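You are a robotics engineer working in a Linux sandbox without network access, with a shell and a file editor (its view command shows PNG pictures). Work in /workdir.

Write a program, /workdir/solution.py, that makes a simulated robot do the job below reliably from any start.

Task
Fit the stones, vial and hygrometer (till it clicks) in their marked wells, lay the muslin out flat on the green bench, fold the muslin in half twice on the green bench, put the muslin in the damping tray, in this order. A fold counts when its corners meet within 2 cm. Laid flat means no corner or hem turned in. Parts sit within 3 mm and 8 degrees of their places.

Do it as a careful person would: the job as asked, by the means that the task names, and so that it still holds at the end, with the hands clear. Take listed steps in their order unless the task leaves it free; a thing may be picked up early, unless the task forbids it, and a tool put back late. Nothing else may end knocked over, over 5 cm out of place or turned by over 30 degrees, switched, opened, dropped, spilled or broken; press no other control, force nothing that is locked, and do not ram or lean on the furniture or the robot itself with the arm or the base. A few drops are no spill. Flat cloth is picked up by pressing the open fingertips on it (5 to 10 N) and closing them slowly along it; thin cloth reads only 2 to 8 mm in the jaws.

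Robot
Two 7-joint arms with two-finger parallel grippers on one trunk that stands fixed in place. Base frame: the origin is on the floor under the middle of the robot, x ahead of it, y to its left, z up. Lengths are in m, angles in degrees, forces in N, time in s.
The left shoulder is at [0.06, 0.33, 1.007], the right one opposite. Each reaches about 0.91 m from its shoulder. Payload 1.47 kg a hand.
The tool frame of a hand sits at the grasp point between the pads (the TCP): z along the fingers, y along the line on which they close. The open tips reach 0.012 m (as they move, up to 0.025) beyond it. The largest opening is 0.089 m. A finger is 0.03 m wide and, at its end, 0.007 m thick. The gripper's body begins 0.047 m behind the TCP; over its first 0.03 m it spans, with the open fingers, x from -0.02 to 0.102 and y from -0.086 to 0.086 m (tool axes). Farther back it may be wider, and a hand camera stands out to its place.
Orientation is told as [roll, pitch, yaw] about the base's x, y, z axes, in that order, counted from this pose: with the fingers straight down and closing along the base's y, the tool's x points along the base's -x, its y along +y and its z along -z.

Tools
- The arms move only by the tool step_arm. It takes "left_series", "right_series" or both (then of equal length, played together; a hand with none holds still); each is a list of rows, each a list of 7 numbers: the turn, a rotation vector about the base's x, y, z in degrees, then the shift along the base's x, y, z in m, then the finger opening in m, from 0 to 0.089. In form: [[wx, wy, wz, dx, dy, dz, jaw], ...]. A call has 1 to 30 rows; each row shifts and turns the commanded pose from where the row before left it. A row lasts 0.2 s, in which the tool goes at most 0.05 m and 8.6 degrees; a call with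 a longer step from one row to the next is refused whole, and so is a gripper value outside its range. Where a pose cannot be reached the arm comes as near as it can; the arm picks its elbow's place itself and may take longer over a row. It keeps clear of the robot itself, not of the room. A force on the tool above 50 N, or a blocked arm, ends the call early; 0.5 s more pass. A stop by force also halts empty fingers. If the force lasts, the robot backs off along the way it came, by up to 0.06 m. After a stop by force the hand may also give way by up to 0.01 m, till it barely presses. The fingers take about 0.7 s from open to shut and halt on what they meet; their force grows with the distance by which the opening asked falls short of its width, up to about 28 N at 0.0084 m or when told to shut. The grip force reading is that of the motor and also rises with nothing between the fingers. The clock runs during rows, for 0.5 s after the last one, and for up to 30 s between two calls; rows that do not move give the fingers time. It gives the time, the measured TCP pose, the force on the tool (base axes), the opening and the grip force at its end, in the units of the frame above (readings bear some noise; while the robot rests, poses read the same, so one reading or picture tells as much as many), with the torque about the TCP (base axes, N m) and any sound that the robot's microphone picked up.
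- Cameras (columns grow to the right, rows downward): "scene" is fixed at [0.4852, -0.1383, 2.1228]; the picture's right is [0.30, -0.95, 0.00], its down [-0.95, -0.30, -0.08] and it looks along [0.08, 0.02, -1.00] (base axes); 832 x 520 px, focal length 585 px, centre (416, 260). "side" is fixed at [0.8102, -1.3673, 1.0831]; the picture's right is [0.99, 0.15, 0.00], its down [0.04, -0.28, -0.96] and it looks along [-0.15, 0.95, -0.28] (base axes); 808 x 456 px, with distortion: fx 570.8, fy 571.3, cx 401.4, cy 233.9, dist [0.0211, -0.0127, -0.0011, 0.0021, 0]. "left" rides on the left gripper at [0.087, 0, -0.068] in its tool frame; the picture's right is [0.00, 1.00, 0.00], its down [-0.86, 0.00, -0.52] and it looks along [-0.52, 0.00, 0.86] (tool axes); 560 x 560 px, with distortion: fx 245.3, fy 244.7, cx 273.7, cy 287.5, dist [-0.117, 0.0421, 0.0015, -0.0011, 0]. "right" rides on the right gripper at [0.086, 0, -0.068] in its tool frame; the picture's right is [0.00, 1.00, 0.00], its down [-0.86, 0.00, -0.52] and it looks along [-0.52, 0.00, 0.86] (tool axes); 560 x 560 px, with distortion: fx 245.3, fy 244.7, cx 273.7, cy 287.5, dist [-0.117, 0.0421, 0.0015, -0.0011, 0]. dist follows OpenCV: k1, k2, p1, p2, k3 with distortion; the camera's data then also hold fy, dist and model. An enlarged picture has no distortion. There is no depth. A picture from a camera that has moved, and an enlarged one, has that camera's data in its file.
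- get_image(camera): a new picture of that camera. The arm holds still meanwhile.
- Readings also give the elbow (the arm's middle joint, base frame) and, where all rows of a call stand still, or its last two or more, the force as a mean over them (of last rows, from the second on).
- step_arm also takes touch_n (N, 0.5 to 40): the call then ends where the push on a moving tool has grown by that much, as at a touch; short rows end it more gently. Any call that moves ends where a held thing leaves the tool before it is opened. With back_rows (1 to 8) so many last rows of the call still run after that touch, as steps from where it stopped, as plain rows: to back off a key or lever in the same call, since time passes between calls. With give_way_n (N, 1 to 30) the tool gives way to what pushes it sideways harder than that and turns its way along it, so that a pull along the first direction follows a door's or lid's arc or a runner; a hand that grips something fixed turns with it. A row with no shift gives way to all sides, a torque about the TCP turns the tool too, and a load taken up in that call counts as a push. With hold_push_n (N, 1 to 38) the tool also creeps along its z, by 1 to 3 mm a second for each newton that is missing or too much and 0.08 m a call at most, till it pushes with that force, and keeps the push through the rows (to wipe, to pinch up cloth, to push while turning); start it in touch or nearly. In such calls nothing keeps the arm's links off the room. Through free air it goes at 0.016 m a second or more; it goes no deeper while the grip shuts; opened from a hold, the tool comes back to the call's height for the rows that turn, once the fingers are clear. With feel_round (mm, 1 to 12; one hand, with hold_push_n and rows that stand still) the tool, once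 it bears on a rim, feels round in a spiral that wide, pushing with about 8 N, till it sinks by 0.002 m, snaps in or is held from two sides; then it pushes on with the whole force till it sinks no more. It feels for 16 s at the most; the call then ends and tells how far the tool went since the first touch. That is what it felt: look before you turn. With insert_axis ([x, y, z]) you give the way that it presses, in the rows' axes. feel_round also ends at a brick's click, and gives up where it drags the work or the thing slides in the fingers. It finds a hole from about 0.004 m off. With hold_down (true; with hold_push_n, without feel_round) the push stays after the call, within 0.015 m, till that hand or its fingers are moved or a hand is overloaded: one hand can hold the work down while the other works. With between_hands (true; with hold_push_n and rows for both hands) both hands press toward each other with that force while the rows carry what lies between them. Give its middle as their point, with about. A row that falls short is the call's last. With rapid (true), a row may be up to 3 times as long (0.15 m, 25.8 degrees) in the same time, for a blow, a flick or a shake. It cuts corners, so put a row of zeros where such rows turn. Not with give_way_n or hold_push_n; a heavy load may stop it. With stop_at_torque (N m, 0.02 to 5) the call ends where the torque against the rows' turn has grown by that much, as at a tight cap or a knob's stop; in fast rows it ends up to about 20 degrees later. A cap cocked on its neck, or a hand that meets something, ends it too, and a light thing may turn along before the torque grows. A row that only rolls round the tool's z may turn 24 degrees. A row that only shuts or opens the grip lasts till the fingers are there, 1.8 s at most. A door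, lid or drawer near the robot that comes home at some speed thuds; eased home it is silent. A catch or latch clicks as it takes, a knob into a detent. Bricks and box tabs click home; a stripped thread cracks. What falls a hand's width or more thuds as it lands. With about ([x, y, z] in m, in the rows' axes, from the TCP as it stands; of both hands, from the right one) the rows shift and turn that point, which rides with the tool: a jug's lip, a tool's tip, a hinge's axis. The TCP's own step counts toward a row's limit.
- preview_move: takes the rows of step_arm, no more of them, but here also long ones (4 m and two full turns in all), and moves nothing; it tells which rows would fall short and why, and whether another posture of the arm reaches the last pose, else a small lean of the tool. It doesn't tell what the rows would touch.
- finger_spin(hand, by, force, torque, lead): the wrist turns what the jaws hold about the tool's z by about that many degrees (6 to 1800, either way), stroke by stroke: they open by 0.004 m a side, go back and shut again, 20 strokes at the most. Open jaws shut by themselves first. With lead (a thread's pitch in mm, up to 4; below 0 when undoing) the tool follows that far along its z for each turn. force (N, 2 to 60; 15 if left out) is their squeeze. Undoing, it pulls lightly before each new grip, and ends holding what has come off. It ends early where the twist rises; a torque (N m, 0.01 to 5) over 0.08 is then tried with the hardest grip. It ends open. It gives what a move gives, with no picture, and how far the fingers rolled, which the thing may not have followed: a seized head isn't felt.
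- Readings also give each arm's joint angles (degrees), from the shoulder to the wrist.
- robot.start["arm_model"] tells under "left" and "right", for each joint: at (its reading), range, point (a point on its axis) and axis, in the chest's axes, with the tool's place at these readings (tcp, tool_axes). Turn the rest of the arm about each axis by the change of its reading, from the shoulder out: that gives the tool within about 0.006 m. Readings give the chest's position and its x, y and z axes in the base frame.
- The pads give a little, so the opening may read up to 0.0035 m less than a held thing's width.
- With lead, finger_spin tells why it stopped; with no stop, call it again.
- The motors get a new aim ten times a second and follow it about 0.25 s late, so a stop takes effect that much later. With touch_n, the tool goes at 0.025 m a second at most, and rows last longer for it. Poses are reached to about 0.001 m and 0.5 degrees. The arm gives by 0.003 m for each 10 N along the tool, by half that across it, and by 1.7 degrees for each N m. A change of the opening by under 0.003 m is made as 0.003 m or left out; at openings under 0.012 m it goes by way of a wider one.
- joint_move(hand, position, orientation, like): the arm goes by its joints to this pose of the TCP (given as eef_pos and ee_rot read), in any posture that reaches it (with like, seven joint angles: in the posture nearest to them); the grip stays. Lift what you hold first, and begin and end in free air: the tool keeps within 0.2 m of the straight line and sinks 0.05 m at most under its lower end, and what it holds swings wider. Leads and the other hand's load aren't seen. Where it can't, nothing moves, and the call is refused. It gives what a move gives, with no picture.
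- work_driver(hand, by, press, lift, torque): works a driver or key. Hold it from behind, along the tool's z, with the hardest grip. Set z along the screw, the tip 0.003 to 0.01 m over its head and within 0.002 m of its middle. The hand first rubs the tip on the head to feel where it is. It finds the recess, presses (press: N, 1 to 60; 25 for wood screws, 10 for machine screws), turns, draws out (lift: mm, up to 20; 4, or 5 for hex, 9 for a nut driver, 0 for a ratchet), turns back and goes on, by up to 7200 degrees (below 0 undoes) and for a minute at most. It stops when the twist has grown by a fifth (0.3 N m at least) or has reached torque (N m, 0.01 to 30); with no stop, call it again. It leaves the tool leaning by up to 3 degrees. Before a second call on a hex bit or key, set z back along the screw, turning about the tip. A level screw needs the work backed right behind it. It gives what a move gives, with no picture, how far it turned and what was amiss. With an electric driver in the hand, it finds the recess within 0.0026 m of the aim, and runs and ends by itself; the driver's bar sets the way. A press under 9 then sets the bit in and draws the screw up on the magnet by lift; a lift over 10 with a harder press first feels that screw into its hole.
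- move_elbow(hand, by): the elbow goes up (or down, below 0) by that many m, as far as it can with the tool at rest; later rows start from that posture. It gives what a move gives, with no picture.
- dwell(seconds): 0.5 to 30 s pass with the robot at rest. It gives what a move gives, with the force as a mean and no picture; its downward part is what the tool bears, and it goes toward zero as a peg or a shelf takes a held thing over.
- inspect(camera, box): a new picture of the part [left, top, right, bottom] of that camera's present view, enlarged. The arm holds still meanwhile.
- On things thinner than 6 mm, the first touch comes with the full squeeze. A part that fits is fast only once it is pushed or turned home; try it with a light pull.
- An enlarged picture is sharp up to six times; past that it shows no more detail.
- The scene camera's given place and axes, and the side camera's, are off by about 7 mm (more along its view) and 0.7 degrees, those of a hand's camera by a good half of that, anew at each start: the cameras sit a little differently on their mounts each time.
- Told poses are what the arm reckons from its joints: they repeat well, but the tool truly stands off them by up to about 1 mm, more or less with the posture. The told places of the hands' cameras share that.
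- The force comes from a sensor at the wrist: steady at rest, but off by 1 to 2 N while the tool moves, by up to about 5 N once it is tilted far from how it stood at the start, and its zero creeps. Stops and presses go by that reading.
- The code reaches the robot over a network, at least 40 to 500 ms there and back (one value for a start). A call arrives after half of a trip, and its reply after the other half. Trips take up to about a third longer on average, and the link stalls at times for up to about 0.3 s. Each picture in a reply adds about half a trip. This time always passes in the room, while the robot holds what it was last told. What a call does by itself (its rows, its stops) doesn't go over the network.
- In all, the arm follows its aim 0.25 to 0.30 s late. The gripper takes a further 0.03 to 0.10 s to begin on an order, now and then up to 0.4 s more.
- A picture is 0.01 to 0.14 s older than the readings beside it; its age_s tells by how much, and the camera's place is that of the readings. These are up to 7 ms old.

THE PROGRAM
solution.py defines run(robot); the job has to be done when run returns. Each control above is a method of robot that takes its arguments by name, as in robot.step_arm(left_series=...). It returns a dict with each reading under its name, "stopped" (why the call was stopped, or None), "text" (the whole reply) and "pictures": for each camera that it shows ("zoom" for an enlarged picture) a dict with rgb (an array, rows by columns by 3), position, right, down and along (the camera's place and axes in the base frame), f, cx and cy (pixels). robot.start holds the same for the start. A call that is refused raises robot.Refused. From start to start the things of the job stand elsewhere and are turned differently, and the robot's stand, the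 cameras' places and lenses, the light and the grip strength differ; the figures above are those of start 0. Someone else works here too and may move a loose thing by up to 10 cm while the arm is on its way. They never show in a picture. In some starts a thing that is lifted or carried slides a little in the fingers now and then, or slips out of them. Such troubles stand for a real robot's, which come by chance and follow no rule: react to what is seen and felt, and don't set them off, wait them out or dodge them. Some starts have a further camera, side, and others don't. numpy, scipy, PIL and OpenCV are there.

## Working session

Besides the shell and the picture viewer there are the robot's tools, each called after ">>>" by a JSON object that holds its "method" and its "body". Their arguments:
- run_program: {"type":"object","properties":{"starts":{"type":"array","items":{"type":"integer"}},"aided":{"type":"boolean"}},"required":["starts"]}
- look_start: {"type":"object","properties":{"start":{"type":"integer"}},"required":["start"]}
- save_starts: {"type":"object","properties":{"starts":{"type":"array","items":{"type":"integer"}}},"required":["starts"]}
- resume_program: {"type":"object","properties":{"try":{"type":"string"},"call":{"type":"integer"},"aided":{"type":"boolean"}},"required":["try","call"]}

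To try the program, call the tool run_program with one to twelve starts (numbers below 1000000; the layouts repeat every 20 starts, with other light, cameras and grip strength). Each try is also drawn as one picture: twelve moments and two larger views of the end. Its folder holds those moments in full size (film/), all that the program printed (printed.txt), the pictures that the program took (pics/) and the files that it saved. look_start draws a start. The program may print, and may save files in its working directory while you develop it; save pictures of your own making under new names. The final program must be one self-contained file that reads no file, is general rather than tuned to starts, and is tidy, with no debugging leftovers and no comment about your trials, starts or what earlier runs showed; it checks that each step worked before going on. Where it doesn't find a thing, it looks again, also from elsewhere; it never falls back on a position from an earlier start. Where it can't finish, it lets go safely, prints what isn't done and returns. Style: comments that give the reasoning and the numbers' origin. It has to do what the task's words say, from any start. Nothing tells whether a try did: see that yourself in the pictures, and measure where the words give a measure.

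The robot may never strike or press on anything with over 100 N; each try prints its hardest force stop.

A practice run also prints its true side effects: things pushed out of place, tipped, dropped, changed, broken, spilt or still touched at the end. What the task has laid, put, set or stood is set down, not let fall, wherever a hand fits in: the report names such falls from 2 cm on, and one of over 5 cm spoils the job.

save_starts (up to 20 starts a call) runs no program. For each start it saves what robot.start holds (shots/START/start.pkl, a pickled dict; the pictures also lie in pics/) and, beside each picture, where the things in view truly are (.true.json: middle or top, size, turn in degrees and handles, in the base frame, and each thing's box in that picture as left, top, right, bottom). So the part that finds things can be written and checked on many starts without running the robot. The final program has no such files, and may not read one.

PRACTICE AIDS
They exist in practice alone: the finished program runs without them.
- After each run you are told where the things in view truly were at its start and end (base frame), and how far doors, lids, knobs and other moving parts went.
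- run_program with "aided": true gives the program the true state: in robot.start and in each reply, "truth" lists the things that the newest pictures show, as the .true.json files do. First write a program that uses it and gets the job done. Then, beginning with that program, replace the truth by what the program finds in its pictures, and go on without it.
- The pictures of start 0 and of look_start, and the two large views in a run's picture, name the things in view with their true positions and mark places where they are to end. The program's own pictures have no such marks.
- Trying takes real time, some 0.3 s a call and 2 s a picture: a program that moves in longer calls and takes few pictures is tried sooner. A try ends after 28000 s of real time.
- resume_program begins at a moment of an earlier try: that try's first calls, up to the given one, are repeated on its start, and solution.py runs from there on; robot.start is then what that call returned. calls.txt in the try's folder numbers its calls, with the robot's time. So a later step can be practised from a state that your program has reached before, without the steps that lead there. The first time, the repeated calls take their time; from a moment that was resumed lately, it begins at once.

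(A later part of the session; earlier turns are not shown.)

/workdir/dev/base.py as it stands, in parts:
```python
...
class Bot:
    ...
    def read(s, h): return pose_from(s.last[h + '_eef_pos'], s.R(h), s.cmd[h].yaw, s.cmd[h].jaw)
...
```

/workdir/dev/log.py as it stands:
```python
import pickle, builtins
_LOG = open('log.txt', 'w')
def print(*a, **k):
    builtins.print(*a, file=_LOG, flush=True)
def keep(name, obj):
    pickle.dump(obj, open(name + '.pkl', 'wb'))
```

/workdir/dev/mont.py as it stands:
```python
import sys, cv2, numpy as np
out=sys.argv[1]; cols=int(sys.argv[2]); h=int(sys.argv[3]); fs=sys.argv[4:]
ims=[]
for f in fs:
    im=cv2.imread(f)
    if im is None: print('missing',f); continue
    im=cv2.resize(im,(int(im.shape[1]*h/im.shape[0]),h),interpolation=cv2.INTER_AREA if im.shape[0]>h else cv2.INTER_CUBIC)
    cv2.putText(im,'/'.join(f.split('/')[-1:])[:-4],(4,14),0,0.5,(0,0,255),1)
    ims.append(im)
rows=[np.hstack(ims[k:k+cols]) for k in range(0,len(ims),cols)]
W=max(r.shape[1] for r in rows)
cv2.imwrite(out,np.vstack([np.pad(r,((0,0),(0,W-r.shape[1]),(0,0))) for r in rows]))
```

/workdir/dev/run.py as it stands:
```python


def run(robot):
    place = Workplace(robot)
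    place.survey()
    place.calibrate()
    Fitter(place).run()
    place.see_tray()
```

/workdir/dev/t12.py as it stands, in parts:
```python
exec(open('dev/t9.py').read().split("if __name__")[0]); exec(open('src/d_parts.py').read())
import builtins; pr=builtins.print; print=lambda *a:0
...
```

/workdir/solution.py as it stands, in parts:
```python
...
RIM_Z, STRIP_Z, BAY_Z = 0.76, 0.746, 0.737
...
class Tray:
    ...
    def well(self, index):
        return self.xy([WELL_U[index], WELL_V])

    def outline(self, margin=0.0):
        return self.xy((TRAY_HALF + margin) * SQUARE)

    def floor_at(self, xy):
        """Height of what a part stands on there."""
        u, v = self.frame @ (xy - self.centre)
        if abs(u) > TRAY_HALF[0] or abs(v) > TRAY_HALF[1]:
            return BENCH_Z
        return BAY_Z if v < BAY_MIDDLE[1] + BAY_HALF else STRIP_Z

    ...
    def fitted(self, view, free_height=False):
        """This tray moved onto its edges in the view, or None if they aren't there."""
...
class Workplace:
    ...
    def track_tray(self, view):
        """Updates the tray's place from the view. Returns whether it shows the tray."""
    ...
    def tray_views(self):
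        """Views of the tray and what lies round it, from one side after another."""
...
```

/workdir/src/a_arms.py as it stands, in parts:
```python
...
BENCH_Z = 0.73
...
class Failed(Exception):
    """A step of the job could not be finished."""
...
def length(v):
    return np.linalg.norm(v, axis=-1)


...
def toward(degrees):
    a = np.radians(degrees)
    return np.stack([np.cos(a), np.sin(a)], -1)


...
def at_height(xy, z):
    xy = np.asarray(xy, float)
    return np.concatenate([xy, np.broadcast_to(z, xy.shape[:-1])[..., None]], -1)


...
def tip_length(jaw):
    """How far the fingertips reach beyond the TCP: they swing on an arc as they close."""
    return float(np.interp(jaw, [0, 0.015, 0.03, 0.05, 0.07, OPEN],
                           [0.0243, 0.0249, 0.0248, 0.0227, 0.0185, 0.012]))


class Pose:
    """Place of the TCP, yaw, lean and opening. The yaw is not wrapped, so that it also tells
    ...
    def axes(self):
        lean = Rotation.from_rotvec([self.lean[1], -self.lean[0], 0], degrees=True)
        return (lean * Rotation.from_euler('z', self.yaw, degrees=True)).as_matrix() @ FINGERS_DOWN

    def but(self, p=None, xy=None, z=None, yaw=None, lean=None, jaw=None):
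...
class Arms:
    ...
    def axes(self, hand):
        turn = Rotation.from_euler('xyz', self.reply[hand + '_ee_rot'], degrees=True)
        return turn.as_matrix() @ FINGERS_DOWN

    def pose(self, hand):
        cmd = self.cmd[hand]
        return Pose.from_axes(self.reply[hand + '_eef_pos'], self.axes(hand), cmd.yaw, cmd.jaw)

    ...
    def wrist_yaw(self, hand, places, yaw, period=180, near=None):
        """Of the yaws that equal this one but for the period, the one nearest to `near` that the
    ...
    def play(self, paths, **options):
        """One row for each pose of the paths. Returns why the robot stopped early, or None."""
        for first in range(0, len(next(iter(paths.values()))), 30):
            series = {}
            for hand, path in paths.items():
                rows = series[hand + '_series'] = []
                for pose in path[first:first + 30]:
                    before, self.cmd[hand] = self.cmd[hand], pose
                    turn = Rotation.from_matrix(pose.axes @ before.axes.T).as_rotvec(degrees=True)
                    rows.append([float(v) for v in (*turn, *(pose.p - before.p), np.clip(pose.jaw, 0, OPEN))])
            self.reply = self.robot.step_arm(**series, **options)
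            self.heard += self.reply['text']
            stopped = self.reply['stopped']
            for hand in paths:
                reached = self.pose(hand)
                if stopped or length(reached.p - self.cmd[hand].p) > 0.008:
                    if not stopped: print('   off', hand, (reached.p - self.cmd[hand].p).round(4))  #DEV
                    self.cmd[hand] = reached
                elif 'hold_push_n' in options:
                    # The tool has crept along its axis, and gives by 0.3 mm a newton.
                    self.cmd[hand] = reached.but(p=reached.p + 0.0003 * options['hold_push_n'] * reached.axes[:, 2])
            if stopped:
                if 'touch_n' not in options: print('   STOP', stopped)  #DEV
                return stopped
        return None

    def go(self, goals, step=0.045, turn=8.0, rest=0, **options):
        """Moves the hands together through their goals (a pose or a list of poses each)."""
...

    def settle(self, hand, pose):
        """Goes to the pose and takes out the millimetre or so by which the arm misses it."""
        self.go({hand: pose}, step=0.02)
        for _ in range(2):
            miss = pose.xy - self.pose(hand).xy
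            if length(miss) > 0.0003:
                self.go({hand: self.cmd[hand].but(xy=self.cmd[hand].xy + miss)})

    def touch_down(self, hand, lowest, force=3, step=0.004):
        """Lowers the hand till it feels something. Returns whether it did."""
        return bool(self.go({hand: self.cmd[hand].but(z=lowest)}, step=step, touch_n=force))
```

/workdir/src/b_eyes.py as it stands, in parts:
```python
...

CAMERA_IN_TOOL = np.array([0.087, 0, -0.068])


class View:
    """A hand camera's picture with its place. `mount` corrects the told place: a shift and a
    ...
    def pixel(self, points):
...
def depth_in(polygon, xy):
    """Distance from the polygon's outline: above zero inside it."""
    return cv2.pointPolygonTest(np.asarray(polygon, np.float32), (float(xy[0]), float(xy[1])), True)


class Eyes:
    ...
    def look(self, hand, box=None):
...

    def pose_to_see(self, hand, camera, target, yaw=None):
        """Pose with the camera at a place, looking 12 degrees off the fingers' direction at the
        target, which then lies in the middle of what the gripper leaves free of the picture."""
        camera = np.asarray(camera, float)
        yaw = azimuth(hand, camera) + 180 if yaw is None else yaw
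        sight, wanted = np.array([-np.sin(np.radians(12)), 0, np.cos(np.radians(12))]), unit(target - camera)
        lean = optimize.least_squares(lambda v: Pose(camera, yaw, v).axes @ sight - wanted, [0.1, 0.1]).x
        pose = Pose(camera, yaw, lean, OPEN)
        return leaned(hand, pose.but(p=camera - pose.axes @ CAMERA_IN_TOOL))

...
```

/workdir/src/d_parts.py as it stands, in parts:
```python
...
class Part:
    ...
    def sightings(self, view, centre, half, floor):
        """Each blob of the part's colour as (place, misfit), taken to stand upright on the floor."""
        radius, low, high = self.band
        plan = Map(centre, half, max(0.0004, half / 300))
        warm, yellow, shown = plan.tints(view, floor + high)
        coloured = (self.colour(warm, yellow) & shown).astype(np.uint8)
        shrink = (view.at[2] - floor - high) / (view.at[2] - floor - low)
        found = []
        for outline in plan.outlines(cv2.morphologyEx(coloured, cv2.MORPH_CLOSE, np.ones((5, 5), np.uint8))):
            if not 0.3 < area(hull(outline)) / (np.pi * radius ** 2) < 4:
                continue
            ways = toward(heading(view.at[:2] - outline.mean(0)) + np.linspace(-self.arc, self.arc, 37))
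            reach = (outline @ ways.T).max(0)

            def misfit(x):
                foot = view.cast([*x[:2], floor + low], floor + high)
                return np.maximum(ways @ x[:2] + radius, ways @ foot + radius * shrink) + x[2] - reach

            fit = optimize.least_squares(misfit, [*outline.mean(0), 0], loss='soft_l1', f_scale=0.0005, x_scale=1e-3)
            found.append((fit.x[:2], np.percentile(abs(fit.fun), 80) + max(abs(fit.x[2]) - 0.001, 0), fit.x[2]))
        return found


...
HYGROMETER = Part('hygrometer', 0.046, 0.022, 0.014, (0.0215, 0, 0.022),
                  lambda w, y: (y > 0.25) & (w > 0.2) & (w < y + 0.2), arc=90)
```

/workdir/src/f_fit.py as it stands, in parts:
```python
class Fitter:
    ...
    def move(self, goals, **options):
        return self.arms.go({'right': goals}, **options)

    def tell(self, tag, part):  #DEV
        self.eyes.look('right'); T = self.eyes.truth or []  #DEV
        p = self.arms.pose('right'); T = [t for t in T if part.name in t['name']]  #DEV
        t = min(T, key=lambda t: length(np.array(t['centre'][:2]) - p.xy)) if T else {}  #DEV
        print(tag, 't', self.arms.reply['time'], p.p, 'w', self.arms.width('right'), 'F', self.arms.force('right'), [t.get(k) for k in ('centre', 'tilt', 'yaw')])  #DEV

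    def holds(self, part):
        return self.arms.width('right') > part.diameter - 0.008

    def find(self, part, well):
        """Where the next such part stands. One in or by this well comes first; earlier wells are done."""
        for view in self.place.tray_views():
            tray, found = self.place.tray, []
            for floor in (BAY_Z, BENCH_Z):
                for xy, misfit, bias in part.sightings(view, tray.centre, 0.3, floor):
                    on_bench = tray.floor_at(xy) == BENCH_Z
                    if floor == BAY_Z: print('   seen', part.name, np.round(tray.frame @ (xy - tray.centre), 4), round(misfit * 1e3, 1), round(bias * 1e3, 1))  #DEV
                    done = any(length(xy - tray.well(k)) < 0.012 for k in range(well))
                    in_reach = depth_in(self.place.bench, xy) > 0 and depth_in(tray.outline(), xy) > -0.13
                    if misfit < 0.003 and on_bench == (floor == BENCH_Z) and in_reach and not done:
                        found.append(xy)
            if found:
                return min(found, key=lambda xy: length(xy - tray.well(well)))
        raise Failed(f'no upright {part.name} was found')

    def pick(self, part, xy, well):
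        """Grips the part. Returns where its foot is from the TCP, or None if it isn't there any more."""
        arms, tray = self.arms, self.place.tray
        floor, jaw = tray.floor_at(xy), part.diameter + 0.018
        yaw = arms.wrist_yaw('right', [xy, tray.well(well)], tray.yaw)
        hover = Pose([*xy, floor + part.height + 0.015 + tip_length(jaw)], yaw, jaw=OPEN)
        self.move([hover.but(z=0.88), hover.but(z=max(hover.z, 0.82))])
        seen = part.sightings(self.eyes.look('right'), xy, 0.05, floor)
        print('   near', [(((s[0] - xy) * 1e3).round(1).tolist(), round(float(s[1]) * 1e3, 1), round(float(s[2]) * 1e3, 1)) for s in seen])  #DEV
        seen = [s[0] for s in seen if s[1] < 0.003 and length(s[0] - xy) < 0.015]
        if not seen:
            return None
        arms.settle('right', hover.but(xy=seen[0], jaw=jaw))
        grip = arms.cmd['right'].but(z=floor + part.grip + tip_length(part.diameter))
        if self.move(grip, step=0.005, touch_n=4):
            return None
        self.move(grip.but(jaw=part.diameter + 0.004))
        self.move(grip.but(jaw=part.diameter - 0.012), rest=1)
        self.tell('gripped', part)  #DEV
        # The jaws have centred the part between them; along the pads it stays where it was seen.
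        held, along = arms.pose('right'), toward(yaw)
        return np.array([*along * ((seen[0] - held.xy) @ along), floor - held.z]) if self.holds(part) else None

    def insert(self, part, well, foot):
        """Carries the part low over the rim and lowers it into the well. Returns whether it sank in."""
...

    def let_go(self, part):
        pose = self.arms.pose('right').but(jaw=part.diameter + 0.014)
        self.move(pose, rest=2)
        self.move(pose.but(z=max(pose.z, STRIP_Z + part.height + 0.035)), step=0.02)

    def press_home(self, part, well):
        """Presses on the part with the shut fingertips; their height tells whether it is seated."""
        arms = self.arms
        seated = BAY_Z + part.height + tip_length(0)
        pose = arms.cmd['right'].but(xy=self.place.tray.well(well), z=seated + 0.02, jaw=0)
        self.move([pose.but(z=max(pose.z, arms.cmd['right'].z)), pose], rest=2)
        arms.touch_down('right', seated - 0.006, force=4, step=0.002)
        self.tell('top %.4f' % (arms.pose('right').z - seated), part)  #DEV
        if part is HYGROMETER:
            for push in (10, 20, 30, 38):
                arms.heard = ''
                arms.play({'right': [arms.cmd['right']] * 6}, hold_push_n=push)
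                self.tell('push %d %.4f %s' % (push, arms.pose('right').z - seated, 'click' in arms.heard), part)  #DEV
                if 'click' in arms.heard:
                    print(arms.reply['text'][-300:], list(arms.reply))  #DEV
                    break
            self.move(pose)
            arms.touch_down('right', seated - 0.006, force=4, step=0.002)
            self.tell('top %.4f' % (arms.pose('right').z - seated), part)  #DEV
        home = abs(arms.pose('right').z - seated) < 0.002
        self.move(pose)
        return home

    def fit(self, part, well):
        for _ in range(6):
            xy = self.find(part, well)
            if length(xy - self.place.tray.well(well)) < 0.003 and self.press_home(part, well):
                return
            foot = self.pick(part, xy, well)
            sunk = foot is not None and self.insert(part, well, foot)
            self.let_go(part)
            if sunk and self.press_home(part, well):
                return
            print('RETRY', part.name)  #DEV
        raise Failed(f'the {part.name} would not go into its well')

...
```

>>> {"method": "run_program", "body": {"starts": [2,4,5,6,13,14,16,17], "aided": true}}

```text
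start 2: the program crashed; ended at 284 s after 196 calls; force stops 0; side effects: none; picture: runs/010_start2/film.png
truly, at the start (base frame, m): damping tray middle [0.374, -0.443, 0.745], turned -172.0 degrees; clay stone middle [0.414, -0.327, 0.749], turned 8.0 degrees; clay stone middle [0.423, -0.394, 0.749], turned 8.0 degrees; clay stone middle [0.432, -0.461, 0.749], turned 8.0 degrees; water vial middle [0.319, -0.45, 0.774], turned 8.0 degrees; hygrometer middle [0.306, -0.351, 0.748], turned -172.0 degrees; muslin middle [0.534, 0.27, 0.747], its own corners [[0.589, 0.259, 0.731], [0.632, 0.229, 0.74], [0.479, 0.326, 0.746], [0.42, 0.321, 0.731]], 23% lying open; green bench top [0.58, -0.18, 0.73], turned -90.0 degrees; damper top [0.368, -0.4, 0.737], turned -172.0 degrees; filter flannel middle [0.675, -0.653, 0.75], its own corners [[0.663, -0.658, 0.731], [0.598, -0.74, 0.74], [0.628, -0.741, 0.771], [0.797, -0.591, 0.731]], 26% lying open
truly, at the end (base frame, m): damping tray middle [0.373, -0.444, 0.745], turned -173.0 degrees; clay stone middle [0.398, -0.574, 0.754], turned 10.0 degrees; clay stone middle [0.442, -0.568, 0.749], turned 8.0 degrees; clay stone middle [0.485, -0.562, 0.749], turned 7.0 degrees; water vial middle [0.319, -0.451, 0.774], turned 7.0 degrees; hygrometer middle [0.306, -0.352, 0.748], turned -173.0 degrees; muslin middle [0.534, 0.27, 0.747], its own corners [[0.589, 0.259, 0.731], [0.632, 0.229, 0.74], [0.479, 0.326, 0.746], [0.42, 0.321, 0.731]], 23% lying open; green bench top [0.58, -0.18, 0.73], turned -90.0 degrees; damper top [0.368, -0.402, 0.737], turned -173.0 degrees; filter flannel middle [0.675, -0.653, 0.75], its own corners [[0.663, -0.658, 0.731], [0.598, -0.74, 0.74], [0.628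, -0.741, 0.771], [0.797, -0.591, 0.731]], 26% lying open
Traceback (most recent call last):
  File "solution.py", line 801, in run
    Fitter(place).run()
    ~~~~~~~~~~~~~~~~~^^
  File "solution.py", line 794, in run
    self.fit(part, well)
    ~~~~~~~~^^^^^^^^^^^^
  File "solution.py", line 790, in fit
    raise Failed(f'the {part.name} would not go into its well')
<run_path>.Failed: the stone would not go into its well

start 4: the program crashed; ended at 222 s after 131 calls; force stops 0; side effects: none; picture: runs/010_start4/film.png
truly, at the start (base frame, m): damping tray middle [0.398, -0.531, 0.745], turned -9.0 degrees; clay stone middle [0.327, -0.631, 0.749], turned 171.0 degrees; clay stone middle [0.338, -0.564, 0.749], turned 171.0 degrees; clay stone middle [0.348, -0.497, 0.749], turned 171.0 degrees; water vial middle [0.453, -0.539, 0.774], turned 171.0 degrees; hygrometer middle [0.438, -0.638, 0.748], turned -9.0 degrees; muslin middle [0.543, 0.252, 0.755], its own corners [[0.557, 0.299, 0.731], [0.63, 0.301, 0.748], [0.492, 0.199, 0.755], [0.406, 0.273, 0.731]], 15% lying open; green bench top [0.63, -0.23, 0.73], turned -90.0 degrees; damper top [0.392, -0.573, 0.737], turned -9.0 degrees; filter flannel middle [0.725, -0.703, 0.75], its own corners [[0.713, -0.708, 0.731], [0.648, -0.79, 0.74], [0.678, -0.791, 0.771], [0.847, -0.641, 0.731]], 26% lying open
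truly, at the end (base frame, m): damping tray middle [0.399, -0.534, 0.745], turned -9.0 degrees; clay stone middle [0.41, -0.403, 0.749], turned 172.0 degrees; clay stone middle [0.367, -0.396, 0.749], turned 172.0 degrees; clay stone middle [0.323, -0.389, 0.749], turned 171.0 degrees; water vial middle [0.453, -0.409, 0.774], turned 171.0 degrees; hygrometer middle [0.438, -0.641, 0.748], turned -9.0 degrees; muslin middle [0.543, 0.252, 0.755], its own corners [[0.557, 0.299, 0.731], [0.63, 0.301, 0.748], [0.492, 0.199, 0.755], [0.406, 0.273, 0.731]], 15% lying open; green bench top [0.63, -0.23, 0.73], turned -90.0 degrees; damper top [0.392, -0.577, 0.737], turned -9.0 degrees
Traceback (most recent call last):
  File "solution.py", line 801, in run
    Fitter(place).run()
    ~~~~~~~~~~~~~~~~~^^
  File "solution.py", line 794, in run
    self.fit(part, well)
    ~~~~~~~~^^^^^^^^^^^^
  File "solution.py", line 781, in fit
    xy = self.find(part, well)
  File "solution.py", line 701, in find
    raise Failed(f'no upright {part.name} was found')
<run_path>.Failed: no upright hygrometer was found

start 5: the program crashed; ended at 207 s after 131 calls; force stops 0; side effects: none; picture: runs/010_start5/film.png
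truly, at the start (base frame, m): damping tray middle [0.411, -0.387, 0.745], turned -176.0 degrees; clay stone middle [0.459, -0.274, 0.749], turned 4.0 degrees; clay stone middle [0.463, -0.342, 0.749], turned 4.0 degrees; clay stone middle [0.467, -0.41, 0.749], turned 4.0 degrees; water vial middle [0.356, -0.391, 0.774], turned 4.0 degrees; hygrometer middle [0.35, -0.291, 0.748], turned -176.0 degrees; muslin middle [0.573, 0.356, 0.751], its own corners [[0.574, 0.389, 0.734], [0.631, 0.44, 0.75], [0.501, 0.337, 0.741], [0.445, 0.294, 0.732]], 19% lying open; green bench top [0.58, -0.13, 0.73], turned -90.0 degrees; damper top [0.408, -0.344, 0.737], turned -176.0 degrees
truly, at the end (base frame, m): damping tray middle [0.41, -0.388, 0.745], turned -177.0 degrees; clay stone middle [0.425, -0.518, 0.749], turned 3.0 degrees; clay stone middle [0.469, -0.515, 0.749], turned 3.0 degrees; clay stone middle [0.513, -0.513, 0.749], turned 4.0 degrees; water vial middle [0.382, -0.521, 0.774], turned 5.0 degrees; hygrometer middle [0.35, -0.292, 0.748], turned -177.0 degrees; muslin middle [0.573, 0.356, 0.751], its own corners [[0.574, 0.389, 0.734], [0.631, 0.44, 0.75], [0.501, 0.337, 0.741], [0.445, 0.294, 0.732]], 19% lying open; green bench top [0.58, -0.13, 0.73], turned -90.0 degrees; damper top [0.408, -0.345, 0.737], turned -177.0 degrees
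Traceback (most recent call last):
  File "solution.py", line 801, in run
    Fitter(place).run()
    ~~~~~~~~~~~~~~~~~^^
  File "solution.py", line 794, in run
    self.fit(part, well)
    ~~~~~~~~^^^^^^^^^^^^
  File "solution.py", line 781, in fit
    xy = self.find(part, well)
  File "solution.py", line 701, in find
    raise Failed(f'no upright {part.name} was found')
<run_path>.Failed: no upright hygrometer was found

start 6: the program ran to its end; ended at 219 s after 160 calls; force stops 0; side effects: none; picture: runs/010_start6/film.png
truly, at the start (base frame, m): damping tray middle [0.469, -0.233, 0.745], turned -89.0 degrees; clay stone middle [0.358, -0.18, 0.749], turned 91.0 degrees; clay stone middle [0.426, -0.178, 0.749], turned 91.0 degrees; clay stone middle [0.493, -0.177, 0.749], turned 91.0 degrees; water vial middle [0.47, -0.288, 0.774], turned 91.0 degrees; hygrometer middle [0.37, -0.29, 0.748], turned -89.0 degrees; muslin middle [0.619, 0.326, 0.752], its own corners [[0.662, 0.345, 0.731], [0.721, 0.341, 0.749], [0.565, 0.32, 0.745], [0.517, 0.315, 0.731]], 18% lying open; green bench top [0.68, -0.08, 0.73], turned -90.0 degrees; damper top [0.426, -0.233, 0.737], turned -89.0 degrees
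truly, at the end (base frame, m): damping tray middle [0.469, -0.233, 0.745], turned -89.0 degrees; clay stone middle [0.6, -0.222, 0.749], turned 91.0 degrees; clay stone middle [0.598, -0.177, 0.749], turned 91.0 degrees; clay stone middle [0.597, -0.133, 0.749], turned 91.0 degrees; water vial middle [0.6, -0.265, 0.774], turned 91.0 degrees; hygrometer middle [0.602, -0.318, 0.748], turned -89.0 degrees; muslin middle [0.619, 0.326, 0.752], its own corners [[0.662, 0.345, 0.731], [0.721, 0.341, 0.749], [0.565, 0.32, 0.745], [0.517, 0.315, 0.731]], 18% lying open; green bench top [0.68, -0.08, 0.73], turned -90.0 degrees; damper top [0.426, -0.234, 0.737], turned -89.0 degrees

start 13: the program ran to its end; ended at 199 s after 162 calls; force stops 0; side effects: none; picture: runs/010_start13/film.png
truly, at the start (base frame, m): damping tray middle [0.435, -0.273, 0.745], turned -164.0 degrees; clay stone middle [0.457, -0.152, 0.749], turned 16.0 degrees; clay stone middle [0.476, -0.217, 0.749], turned 16.0 degrees; clay stone middle [0.495, -0.283, 0.749], turned 16.0 degrees; water vial middle [0.382, -0.289, 0.774], turned 16.0 degrees; hygrometer middle [0.354, -0.193, 0.748], turned -164.0 degrees; muslin middle [0.633, 0.373, 0.752], its own corners [[0.651, 0.393, 0.731], [0.721, 0.415, 0.756], [0.578, 0.352, 0.787], [0.493, 0.357, 0.731]], 16% lying open; green bench top [0.63, -0.13, 0.73], turned -90.0 degrees; damper top [0.423, -0.232, 0.737], turned -164.0 degrees
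truly, at the end (base frame, m): damping tray middle [0.435, -0.273, 0.745], turned -164.0 degrees; clay stone middle [0.479, -0.396, 0.749], turned 16.0 degrees; clay stone middle [0.521, -0.384, 0.749], turned 16.0 degrees; clay stone middle [0.564, -0.372, 0.749], turned 16.0 degrees; water vial middle [0.438, -0.408, 0.774], turned 17.0 degrees; hygrometer middle [0.387, -0.424, 0.748], turned -163.0 degrees; muslin middle [0.633, 0.373, 0.752], its own corners [[0.651, 0.393, 0.731], [0.721, 0.415, 0.756], [0.578, 0.352, 0.787], [0.493, 0.357, 0.731]], 16% lying open; green bench top [0.63, -0.13, 0.73], turned -90.0 degrees; damper top [0.423, -0.232, 0.737], turned -164.0 degrees

start 14: the program crashed; ended at 194 s after 131 calls; force stops 0; side effects: none; picture: runs/010_start14/film.png
truly, at the start (base frame, m): damping tray middle [0.369, -0.479, 0.745], turned -168.0 degrees; clay stone middle [0.399, -0.36, 0.749], turned 12.0 degrees; clay stone middle [0.414, -0.426, 0.749], turned 12.0 degrees; clay stone middle [0.428, -0.493, 0.749], turned 12.0 degrees; water vial middle [0.315, -0.491, 0.774], turned 12.0 degrees; hygrometer middle [0.294, -0.393, 0.748], turned -168.0 degrees; muslin middle [0.623, 0.28, 0.749], its own corners [[0.653, 0.292, 0.731], [0.725, 0.307, 0.743], [0.57, 0.294, 0.754], [0.515, 0.328, 0.731]], 20% lying open; green bench top [0.58, -0.23, 0.73], turned -90.0 degrees; damper top [0.36, -0.437, 0.737], turned -168.0 degrees
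truly, at the end (base frame, m): damping tray middle [0.368, -0.479, 0.745], turned -168.0 degrees; clay stone middle [0.402, -0.605, 0.749], turned 12.0 degrees; clay stone middle [0.446, -0.596, 0.749], turned 12.0 degrees; clay stone middle [0.489, -0.587, 0.749], turned 12.0 degrees; water vial middle [0.36, -0.614, 0.774], turned 12.0 degrees; hygrometer middle [0.293, -0.393, 0.748], turned -168.0 degrees; muslin middle [0.623, 0.28, 0.749], its own corners [[0.653, 0.292, 0.731], [0.725, 0.307, 0.743], [0.57, 0.294, 0.754], [0.515, 0.328, 0.731]], 20% lying open; green bench top [0.58, -0.23, 0.73], turned -90.0 degrees; damper top [0.359, -0.437, 0.737], turned -168.0 degrees
Traceback (most recent call last):
  File "solution.py", line 801, in run
    Fitter(place).run()
    ~~~~~~~~~~~~~~~~~^^
  File "solution.py", line 794, in run
    self.fit(part, well)
    ~~~~~~~~^^^^^^^^^^^^
  File "solution.py", line 781, in fit
    xy = self.find(part, well)
  File "solution.py", line 701, in find
    raise Failed(f'no upright {part.name} was found')
<run_path>.Failed: no upright hygrometer was found

start 16: the program ran to its end; ended at 213 s after 157 calls; force stops 0; side effects: none; picture: runs/010_start16/film.png
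truly, at the start (base frame, m): damping tray middle [0.413, -0.336, 0.745], turned 161.0 degrees; clay stone middle [0.501, -0.25, 0.749], turned -19.0 degrees; clay stone middle [0.479, -0.315, 0.749], turned -19.0 degrees; clay stone middle [0.456, -0.379, 0.749], turned -19.0 degrees; water vial middle [0.361, -0.318, 0.774], turned -19.0 degrees; hygrometer middle [0.394, -0.224, 0.748], turned 161.0 degrees; muslin middle [0.638, 0.257, 0.752], its own corners [[0.615, 0.309, 0.733], [0.7, 0.322, 0.753], [0.578, 0.211, 0.758], [0.513, 0.207, 0.731]], 18% lying open; green bench top [0.58, -0.18, 0.73], turned -90.0 degrees; damper top [0.427, -0.295, 0.737], turned 161.0 degrees
truly, at the end (base frame, m): damping tray middle [0.413, -0.338, 0.745], turned 161.0 degrees; clay stone middle [0.378, -0.464, 0.749], turned -19.0 degrees; clay stone middle [0.419, -0.478, 0.749], turned -18.0 degrees; clay stone middle [0.461, -0.493, 0.749], turned -19.0 degrees; water vial middle [0.337, -0.449, 0.774], turned -19.0 degrees; hygrometer middle [0.287, -0.433, 0.748], turned 161.0 degrees; muslin middle [0.638, 0.257, 0.752], its own corners [[0.615, 0.309, 0.733], [0.7, 0.322, 0.753], [0.578, 0.211, 0.758], [0.513, 0.207, 0.731]], 18% lying open; green bench top [0.58, -0.18, 0.73], turned -90.0 degrees; damper top [0.427, -0.297, 0.737], turned 161.0 degrees

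start 17: the program ran to its end; ended at 249 s after 163 calls; force stops 0; side effects: none; picture: runs/010_start17/film.png
truly, at the start (base frame, m): damping tray middle [0.5, -0.389, 0.745], turned -82.0 degrees; clay stone middle [0.383, -0.349, 0.749], turned 98.0 degrees; clay stone middle [0.451, -0.34, 0.749], turned 98.0 degrees; clay stone middle [0.518, -0.331, 0.749], turned 98.0 degrees; water vial middle [0.507, -0.443, 0.774], turned 98.0 degrees; hygrometer middle [0.408, -0.457, 0.748], turned -82.0 degrees; muslin middle [0.63, 0.257, 0.749], its own corners [[0.654, 0.265, 0.731], [0.725, 0.252, 0.753], [0.591, 0.29, 0.742], [0.504, 0.283, 0.731]], 20% lying open; green bench top [0.68, -0.23, 0.73], turned -90.0 degrees; damper top [0.457, -0.395, 0.737], turned -82.0 degrees
truly, at the end (base frame, m): damping tray middle [0.5, -0.389, 0.745], turned -82.0 degrees; clay stone middle [0.629, -0.364, 0.749], turned 97.0 degrees; clay stone middle [0.623, -0.319, 0.749], turned 98.0 degrees; clay stone middle [0.617, -0.277, 0.749], turned 98.0 degrees; water vial middle [0.634, -0.406, 0.774], turned 98.0 degrees; hygrometer middle [0.642, -0.459, 0.748], turned -82.0 degrees; muslin middle [0.63, 0.257, 0.749], its own corners [[0.654, 0.265, 0.731], [0.725, 0.252, 0.753], [0.591, 0.29, 0.742], [0.504, 0.283, 0.731]], 20% lying open; green bench top [0.68, -0.23, 0.73], turned -90.0 degrees; damper top [0.457, -0.395, 0.737], turned -82.0 degrees
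```

```bash
cd /workdir; grep -vE "^   (fit|spot|seen|well)" runs/010_start2/log.txt | cut -c1-150 | tail -42 | head -24; echo; grep -A8 -E "^push" runs/010_start6/log.txt | cut -c1-600 | head -20; for s in 4 5 14; do grep "seen hy" runs/010_start$s/log.txt; done; for s in 2 4 5 6 13 14 16 17; do echo $s $(grep -oE "^(touch|felt|LOST|RETRY|push [0-9]+) [-0-9.a-z]+" runs/010_start$s/log.txt); done
```

```text
top -0.0001 t 59.0 [ 0.4862 -0.5605  0.7852] w 0.0 F [-0.3  0.3  0.1] [[0.486, -0.561, 0.749], 0, 7.0]
   near [([0.7, 0.5], 0.4, -0.7)]
gripped t 72.6 [ 0.4239 -0.3944  0.7757] w 0.032 F [-0.4  0.4  0.1] [[0.423, -0.395, 0.749], 0, 8.0]
over t 75.9 [ 0.4433 -0.566   0.8081] w 0.032 F [0.4 0.7 0. ] [[0.442, -0.566, 0.781], 0, 8.0]
touch 0.7371 t 80.0 [ 0.4433 -0.5661  0.7758] w 0.032 F [ 0.1 -0.1  0.2] [[0.442, -0.566, 0.749], 0, 8.0]
top -0.0001 t 87.7 [ 0.4413 -0.5673  0.7852] w 0.0 F [0.  0.3 0.2] [[0.443, -0.566, 0.749], 0, 8.0]
   near [([0.5, 0.5], 0.3, -0.7)]
gripped t 101.1 [ 0.414  -0.3273  0.7754] w 0.032 F [-0.2  0.   0.3] [[0.414, -0.327, 0.749], 0, 8.0]
over t 105.1 [ 0.3989 -0.5724  0.8072] w 0.032 F [-0.5  0.1 -0.9] [[0.398, -0.572, 0.78], 0, 8.0]
touch 0.7469 t 110.2 [ 0.3973 -0.5727  0.7853] w 0.032 F [-0.3  0.1  0.3] [[0.397, -0.572, 0.759], 0, 8.0]
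   STOP stopped in row 5 (right hand): it sank and bears again, or is held from two sides; the commanded pose is now the measured one
felt 0.7414 t 127.0 [ 0.3997 -0.5713  0.7798] w 0.032 F [-0.3  0.6  0.4] [[0.398, -0.572, 0.754], 23, 8.0]
top 0.0090 t 133.7 [ 0.3986 -0.573   0.7943] w 0.0 F [0.4 0.2 0.2] [[0.399, -0.572, 0.754], 21, 8.0]
RETRY stone
top 0.0109 t 141.8 [ 0.3981 -0.5722  0.7962] w 0.0 F [-0.3  0.2 -0.4] [[0.4, -0.572, 0.753], 20, 8.0]
   near [([4.2, 0.4], 2.9, -2.5), ([43.2, 5.9], 5.4, -3.4)]
gripped t 152.2 [ 0.4039 -0.5724  0.7845] w 0.032 F [ 0.2  0.1 -0.4] [[0.4, -0.572, 0.753], 20, 8.0]
over t 154.5 [ 0.3991 -0.5722  0.8073] w 0.032 F [ 0.   0.2 -0.5] [[0.396, -0.572, 0.776], 20, 8.0]
touch 0.7476 t 159.5 [ 0.3996 -0.5726  0.7861] w 0.032 F [-0.1  0.1  0.2] [[0.396, -0.573, 0.755], 20, 8.0]
felt 0.7462 t 177.1 [ 0.4011 -0.5721  0.7847] w 0.032 F [-0.9  0.5  9.2] [[0.397, -0.573, 0.754], 23, 7.0]
RETRY stone
top 0.0119 t 186.4 [ 0.3977 -0.5711  0.7972] w 0.0 F [ 0.   0.4 -0.3] [[0.399, -0.573, 0.754], 21, 8.0]
   near [([3.4, 0.5], 3.3, -2.5), ([43.9, 6.1], 5.9, -3.6)]
RETRY stone

push 10 0.0008 False t 205.0 [ 0.6013 -0.3178  0.7841] w 0.0 F [-2.9 -0.9  9.5] [[0.602, -0.318, 0.749], 0, -89.0]
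push 20 -0.0002 False t 207.4 [ 0.6013 -0.3183  0.7831] w 0.0 F [-9.1 -1.8 19.7] [[0.601, -0.318, 0.748], 0, -89.0]
push 30 -0.0002 False t 209.9 [ 0.6014 -0.3182  0.7831] w 0.0 F [-14.3  -1.7  30.3] [[0.602, -0.318, 0.748], 0, -89.0]
   off right [0.0001 0.     0.0089]
push 38 -0.0003 False t 212.3 [ 0.6015 -0.3182  0.783 ] w 0.0 F [-18.2  -2.   38.1] [[0.602, -0.318, 0.748], 0, -89.0]
   off right [-0.0009  0.0007 -0.0203]
top -0.0003 t 215.1 [ 0.5997 -0.3168  0.783 ] w 0.0 F [ 0.  -0.2  0.7] [[0.602, -0.318, 0.748], 0, -89.0]
   fit 194 0.9 0.27
2 touch 0.7369 touch 0.7371 touch 0.7469 felt 0.7414 RETRY stone touch 0.7476 felt 0.7462 RETRY stone RETRY stone touch 0.7471 felt 0.7462 RETRY stone touch 0.7460 felt 0.7453 RETRY stone RETRY stone
4 touch 0.7370 touch 0.7463 felt 0.7369 touch 0.7463 felt 0.7370 touch 0.7369
5 touch 0.7462 felt 0.7374 touch 0.7373 touch 0.7370 touch 0.7468 felt 0.7369
6 touch 0.7371 touch 0.7368 touch 0.7469 felt 0.7369 touch 0.7468 felt 0.7371 touch 0.7381 push 10 0.0008 push 20 -0.0002 push 30 -0.0002 push 38 -0.0003
13 touch 0.7372 touch 0.7471 felt 0.7371 touch 0.7471 felt 0.7370 touch 0.7469 felt 0.7370 touch 0.7471 felt 0.7383 push 10 0.0015 push 20 0.0000 push 30 0.0000 push 38 -0.0001
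14 touch 0.7372 touch 0.7458 felt 0.7374 touch 0.7470 felt 0.7374 touch 0.7455 felt 0.7371
16 touch 0.7371 touch 0.7461 felt 0.7370 touch 0.7461 felt 0.7370 touch 0.7373 touch 0.7385 push 10 0.0008 push 20 -0.0004 push 30 -0.0004 push 38 -0.0004
17 touch 0.7469 felt 0.7373 touch 0.7368 touch 0.7467 felt 0.7371 touch 0.7369 touch 0.7386 push 10 0.0009 push 20 -0.0002 push 30 -0.0002 push 38 -0.0003
```

```bash
cd /workdir; ls runs/010_start6/pics | grep png | tr '\n' ' '; echo; ls runs/010_start4/pics | grep png | tail -5; grep -iE "click|snap|sound|heard" -r runs/010_start6/*.txt | head -3 | cut -c1-200
```

```text
000_left.png 000_right.png 000_scene.png 000_side.png 001_left.png 002_right.png 006_left.png 007_right.png 009_left.png 010_right.png 013_right.png 015_right.png 018_right.png 020_right.png 023_right.png 025_right.png 034_right.png 037_right.png 038_right.png 044_right.png 051_right.png 055_right.png 057_right.png 063_right.png 067_right.png 068_right.png 074_right.png 080_right.png 084_right.png 086_right.png 092_right.png 096_right.png 097_right.png 102_right.png 105_right.png 112_right.png 115_right.png 118_right.png 126_right.png 129_right.png 130_right.png 136_right.png 139_right.png 145_right.png 148_right.png 150_right.png 158_right.png 162_right.png 163_right.png 168_right.png 174_right.png 176_right.png 178_right.png 180_right.png 183_right.png 186_right.png 189_right.png 
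147_right.png
150_right.png
153_right.png
155_right.png
157_right.png
```

```bash
cd /workdir; p=runs/010_start6/pics; python3 dev/mont.py v/a.png 4 420 $p/{034,038,044,126,130,136,150,158,163}_right.png runs/010_start4/pics/{150,153,155}_right.png
```

```text
(no output)
```

View /workdir/v/a.png

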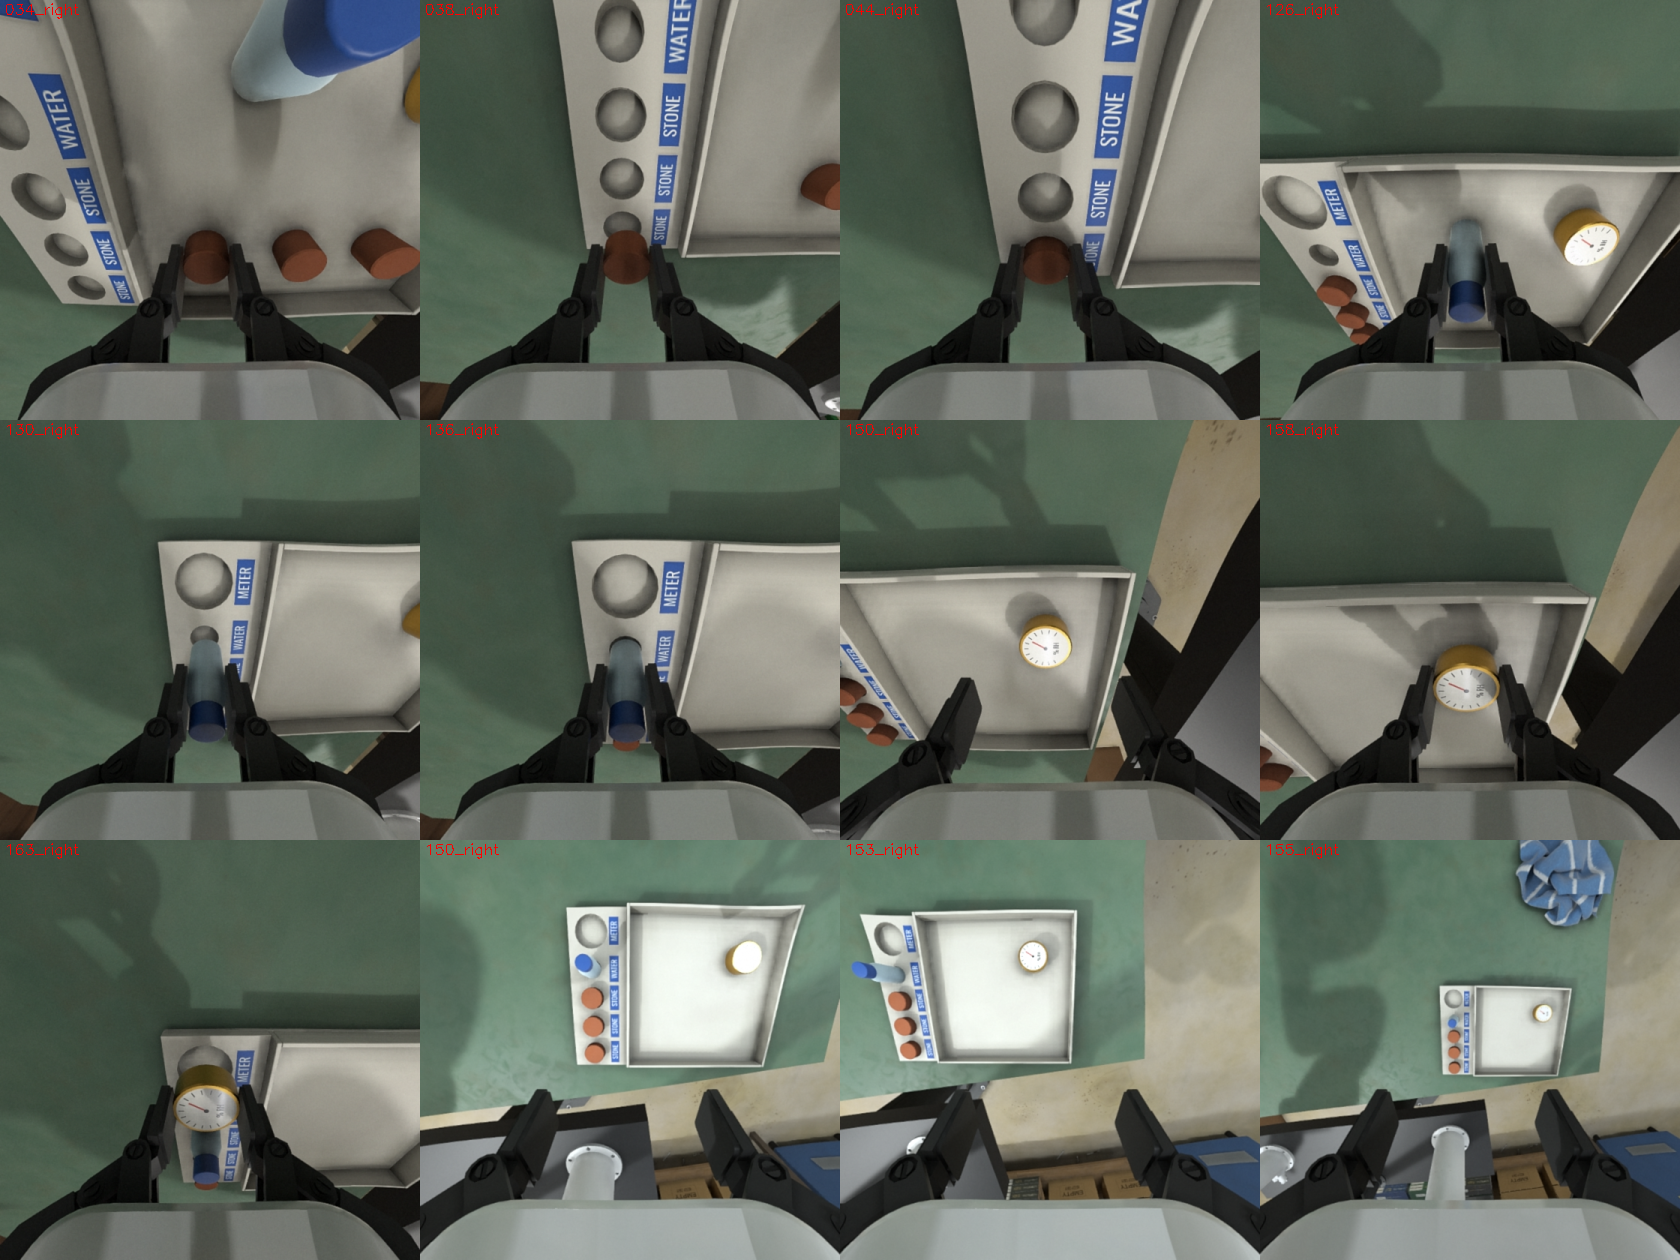

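```bash
cd /workdir; python3 - <<'E'
s=open('src/a_arms.py').read()
i=s.index("    def settle"); j=s.index("    def touch_down")
s=s[:i]+'''    def point(self, hand, in_tool):
        """Where a point that rides with the tool is now."""
        return self.pose(hand).p + self.axes(hand) @ in_tool

    def settle(self, hand, xy, in_tool=np.zeros(3)):
        """Brings that point over xy, taking out the millimetre or so by which the arm misses a pose."""
        for _ in range(3):
            miss = xy - self.point(hand, in_tool)[:2]
            if length(miss) > 0.00025:
                self.go({hand: self.cmd[hand].but(xy=self.cmd[hand].xy + miss)})

'''+s[j:]
s=s.replace("            self.heard += self.reply['text']\n","            self.heard += self.reply['text']\n            extra = [l for l in self.reply['text'].split('\\n') if not l.startswith(('time', 'left_', 'right_', 'chest', 'stopped'))]  #DEV\n            if extra: print('   TEXT', extra)  #DEV\n")
s=s.replace("(reached.p - self.cmd[hand].p) > 0.008:","(reached.p - self.cmd[hand].p) > 0.008 and 'hold_push_n' not in options:")
open('src/a_arms.py','w').write(s)
s=open('src/b_eyes.py').read()
s=s.replace('''    def pose_to_see(''','''    def zoom(self, hand, point, half):
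        """An enlarged picture of what lies within `half` of the point."""
        picture, tool = self.arms.robot.start['pictures'][hand], self.arms.pose(hand)
        told = dict(picture, position=tool.p + tool.axes @ CAMERA_IN_TOOL)
        told.update(zip(('right', 'down', 'along'), CAMERA_AXES @ tool.axes.T))
        view = View(told, tool, self.mount[hand], None)
        size = len(view.rgb)
        reach = np.clip(view.focal[0] * half / ((point - view.at) @ view.axes[2]), size / 12, size / 2)
        middle = np.clip(view.pixel(point), reach, size - reach)
        return self.look(hand, [int(v) for v in (*middle - reach, *middle + reach)])

    def pose_to_see(''')
s=s.replace("CAMERA_IN_TOOL = np.array([0.087, 0, -0.068])\n","CAMERA_IN_TOOL = np.array([0.087, 0, -0.068])\nCAMERA_AXES = np.array([[0, 1, 0], [-0.855, 0, -0.519], [-0.519, 0, 0.855]])     # right, down, along\n")
open('src/b_eyes.py','w').write(s)
s=open('src/d_parts.py').read()
s=s.replace("(y > 0.25) & (w > 0.2) & (w < y + 0.2)","(y > 0.15) & (w > 0.15) & (w < y + 0.25)")
s=s.replace("max(0.0004, half / 300)","half / 250")
open('src/d_parts.py','w').write(s)
s=open('src/f_fit.py').read()
i=s.index("    def find("); j=s.index("    def let_go")
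s=s[:i]+'''    def find(self, part, well):
        """Where the next such part stands. One in or by this well comes first; earlier wells are done."""
        for view in self.place.tray_views():
            tray = self.place.tray
            for view in (self.eyes.zoom('right', at_height(tray.centre, BAY_Z), 0.19), view):
                found = []
                for floor in (BAY_Z, BENCH_Z):
                    for xy, misfit, bias in part.sightings(view, tray.centre, 0.3, floor):
                        on_bench = tray.floor_at(xy) == BENCH_Z
                        if floor == BAY_Z: print('   seen', part.name, np.round(tray.frame @ (xy - tray.centre), 4), round(misfit * 1e3, 1), round(bias * 1e3, 1))  #DEV
                        done = any(length(xy - tray.well(k)) < 0.012 for k in range(well))
                        near = depth_in(self.place.bench, xy) > 0 and depth_in(tray.outline(), xy) > -0.13
                        if misfit < 0.004 and on_bench == (floor == BENCH_Z) and near and not done:
                            found.append(xy)
                if found:
                    return min(found, key=lambda xy: length(xy - tray.well(well)))
        raise Failed(f'no upright {part.name} was found')

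    def close_look(self, part, xy, floor, limit):
        """The part's place from an enlarged picture, if it stands within the limit of xy."""
        view = self.eyes.zoom('right', at_height(xy, floor + np.mean(part.band[1:])), 0.045)
        seen = part.sightings(view, xy, 0.055, floor)
        print('   near', [((((s[0] - xy) @ toward(self.arms.cmd['right'].yaw + np.array([0, 90])).T) * 1e3).round(1).tolist(), round(float(s[1]) * 1e3, 1), round(float(s[2]) * 1e3, 1)) for s in seen][:2])  #DEV
        return next((s[0] for s in seen if s[1] < 0.004 and length(s[0] - xy) < limit), None)

    def pick(self, part, xy, well):
        """Grips the part. Returns the middle of its foot in the tool's axes, or None if it has gone."""
        arms, tray = self.arms, self.place.tray
        floor, jaw = tray.floor_at(xy), part.diameter + 0.018
        yaw = arms.wrist_yaw('right', [xy, tray.well(well)], tray.yaw)
        hover = Pose([*xy, max(floor + part.height + 0.012 + tip_length(jaw), 0.8)], yaw, jaw=jaw)
        self.move([hover.but(z=0.88), hover])
        xy = self.close_look(part, xy, floor, 0.015)
        if xy is None:
            return None
        arms.settle('right', xy)
        grip = arms.cmd['right'].but(z=floor + part.grip + tip_length(part.diameter))
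        if self.move(grip, step=0.005, touch_n=4):
            return None
        self.move(grip.but(jaw=part.diameter + 0.004))
        self.move(grip.but(jaw=part.diameter - 0.012), rest=1)
        self.tell('gripped', part)  #DEV
        # The part and later the well are seen from the same side and distance, so that what is
        # left of the camera's error is the same for both.
        xy = self.close_look(part, arms.pose('right').xy, floor, 0.006) if self.holds(part) else None
        return None if xy is None else (at_height(xy, floor) - arms.pose('right').p) @ arms.axes('right')

    def carry(self, xy, foot):
        """Takes the part over xy, low enough that it would stay upright if it slipped."""
        over = self.arms.cmd['right'].but(z=RIM_Z + 0.008 + foot[2])
        return self.move(over, step=0.02) or self.move(over.but(xy=xy), step=0.03)

    def insert(self, part, well, foot):
        """Lowers the held part into the well. Returns whether it sank in."""
        arms, place = self.arms, self.place
        for _ in range(3):
            target = place.tray.well(well)
            if self.carry(target, foot) or not self.holds(part):
                print('LOST', part.name)  #DEV
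                return False
            self.tell('over', part)  #DEV
            place.track_tray(self.eyes.look('right'))
            if length(place.tray.well(well) - target) < 0.005:
                break
        self.move(arms.cmd['right'].but(z=STRIP_Z + 0.005 + foot[2]), step=0.02)
        expected = arms.point('right', foot)
        if self.close_look(part, expected[:2], expected[2], 0.0015) is None:
            print('SLID', part.name)  #DEV
            return False
        place.tray = place.tray.fitted(self.eyes.look('right')) or place.tray
        print('   well moved', ((place.tray.well(well) - target) * 1e3).round(1))  #DEV
        arms.settle('right', place.tray.well(well), foot)
        arms.touch_down('right', BAY_Z - 0.004 + foot[2], force=3, step=0.002)
        F = toward(arms.cmd['right'].yaw + np.array([0, 90])).T  #DEV
        self.tell('touch %.4f %s' % (arms.point('right', foot)[2], ((arms.point('right', foot)[:2] - place.tray.well(well)) @ F * 1e3).round(1)), part)  #DEV
        if arms.point('right', foot)[2] > STRIP_Z - 0.004 and self.holds(part):
            arms.play({'right': [arms.cmd['right']] * 5}, hold_push_n=8, feel_round=2)
            self.tell('felt %.4f' % arms.point('right', foot)[2], part)  #DEV
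        tr = place.tray.fitted(self.eyes.look('right'))  #DEV
        if tr: print('resid', part.name, ((arms.point('right', foot)[:2] - tr.well(well)) @ F * 1e3).round(1), 'drag', ((tr.well(well) - place.tray.well(well)) @ F * 1e3).round(1))  #DEV
        return abs(arms.point('right', foot)[2] - BAY_Z) < 0.003

    def put_back(self, part, xy, foot):
        """A part that has shifted in the fingers rights itself when it is stood in the bay again."""
        if self.holds(part) and not self.carry(xy, foot):
            self.arms.touch_down('right', BAY_Z - 0.01 + foot[2], force=3, step=0.003)

'''+s[j:]
s=s.replace('''            sunk = foot is not None and self.insert(part, well, foot)
''','''            sunk = foot is not None and self.insert(part, well, foot)
            if foot is not None and not sunk:
                self.put_back(part, self.place.tray.xy([0, 0.03]), foot)
''')
s=s.replace("for push in (10, 20, 30, 38):","for push in (12, 18, 25):")
open('src/f_fit.py','w').write(s)
E
cat dev/log.py src/[a-f]_*.py dev/run.py > solution.py; python3 -c "import ast;ast.parse(open('solution.py').read())"
```

```text
(no output)
```

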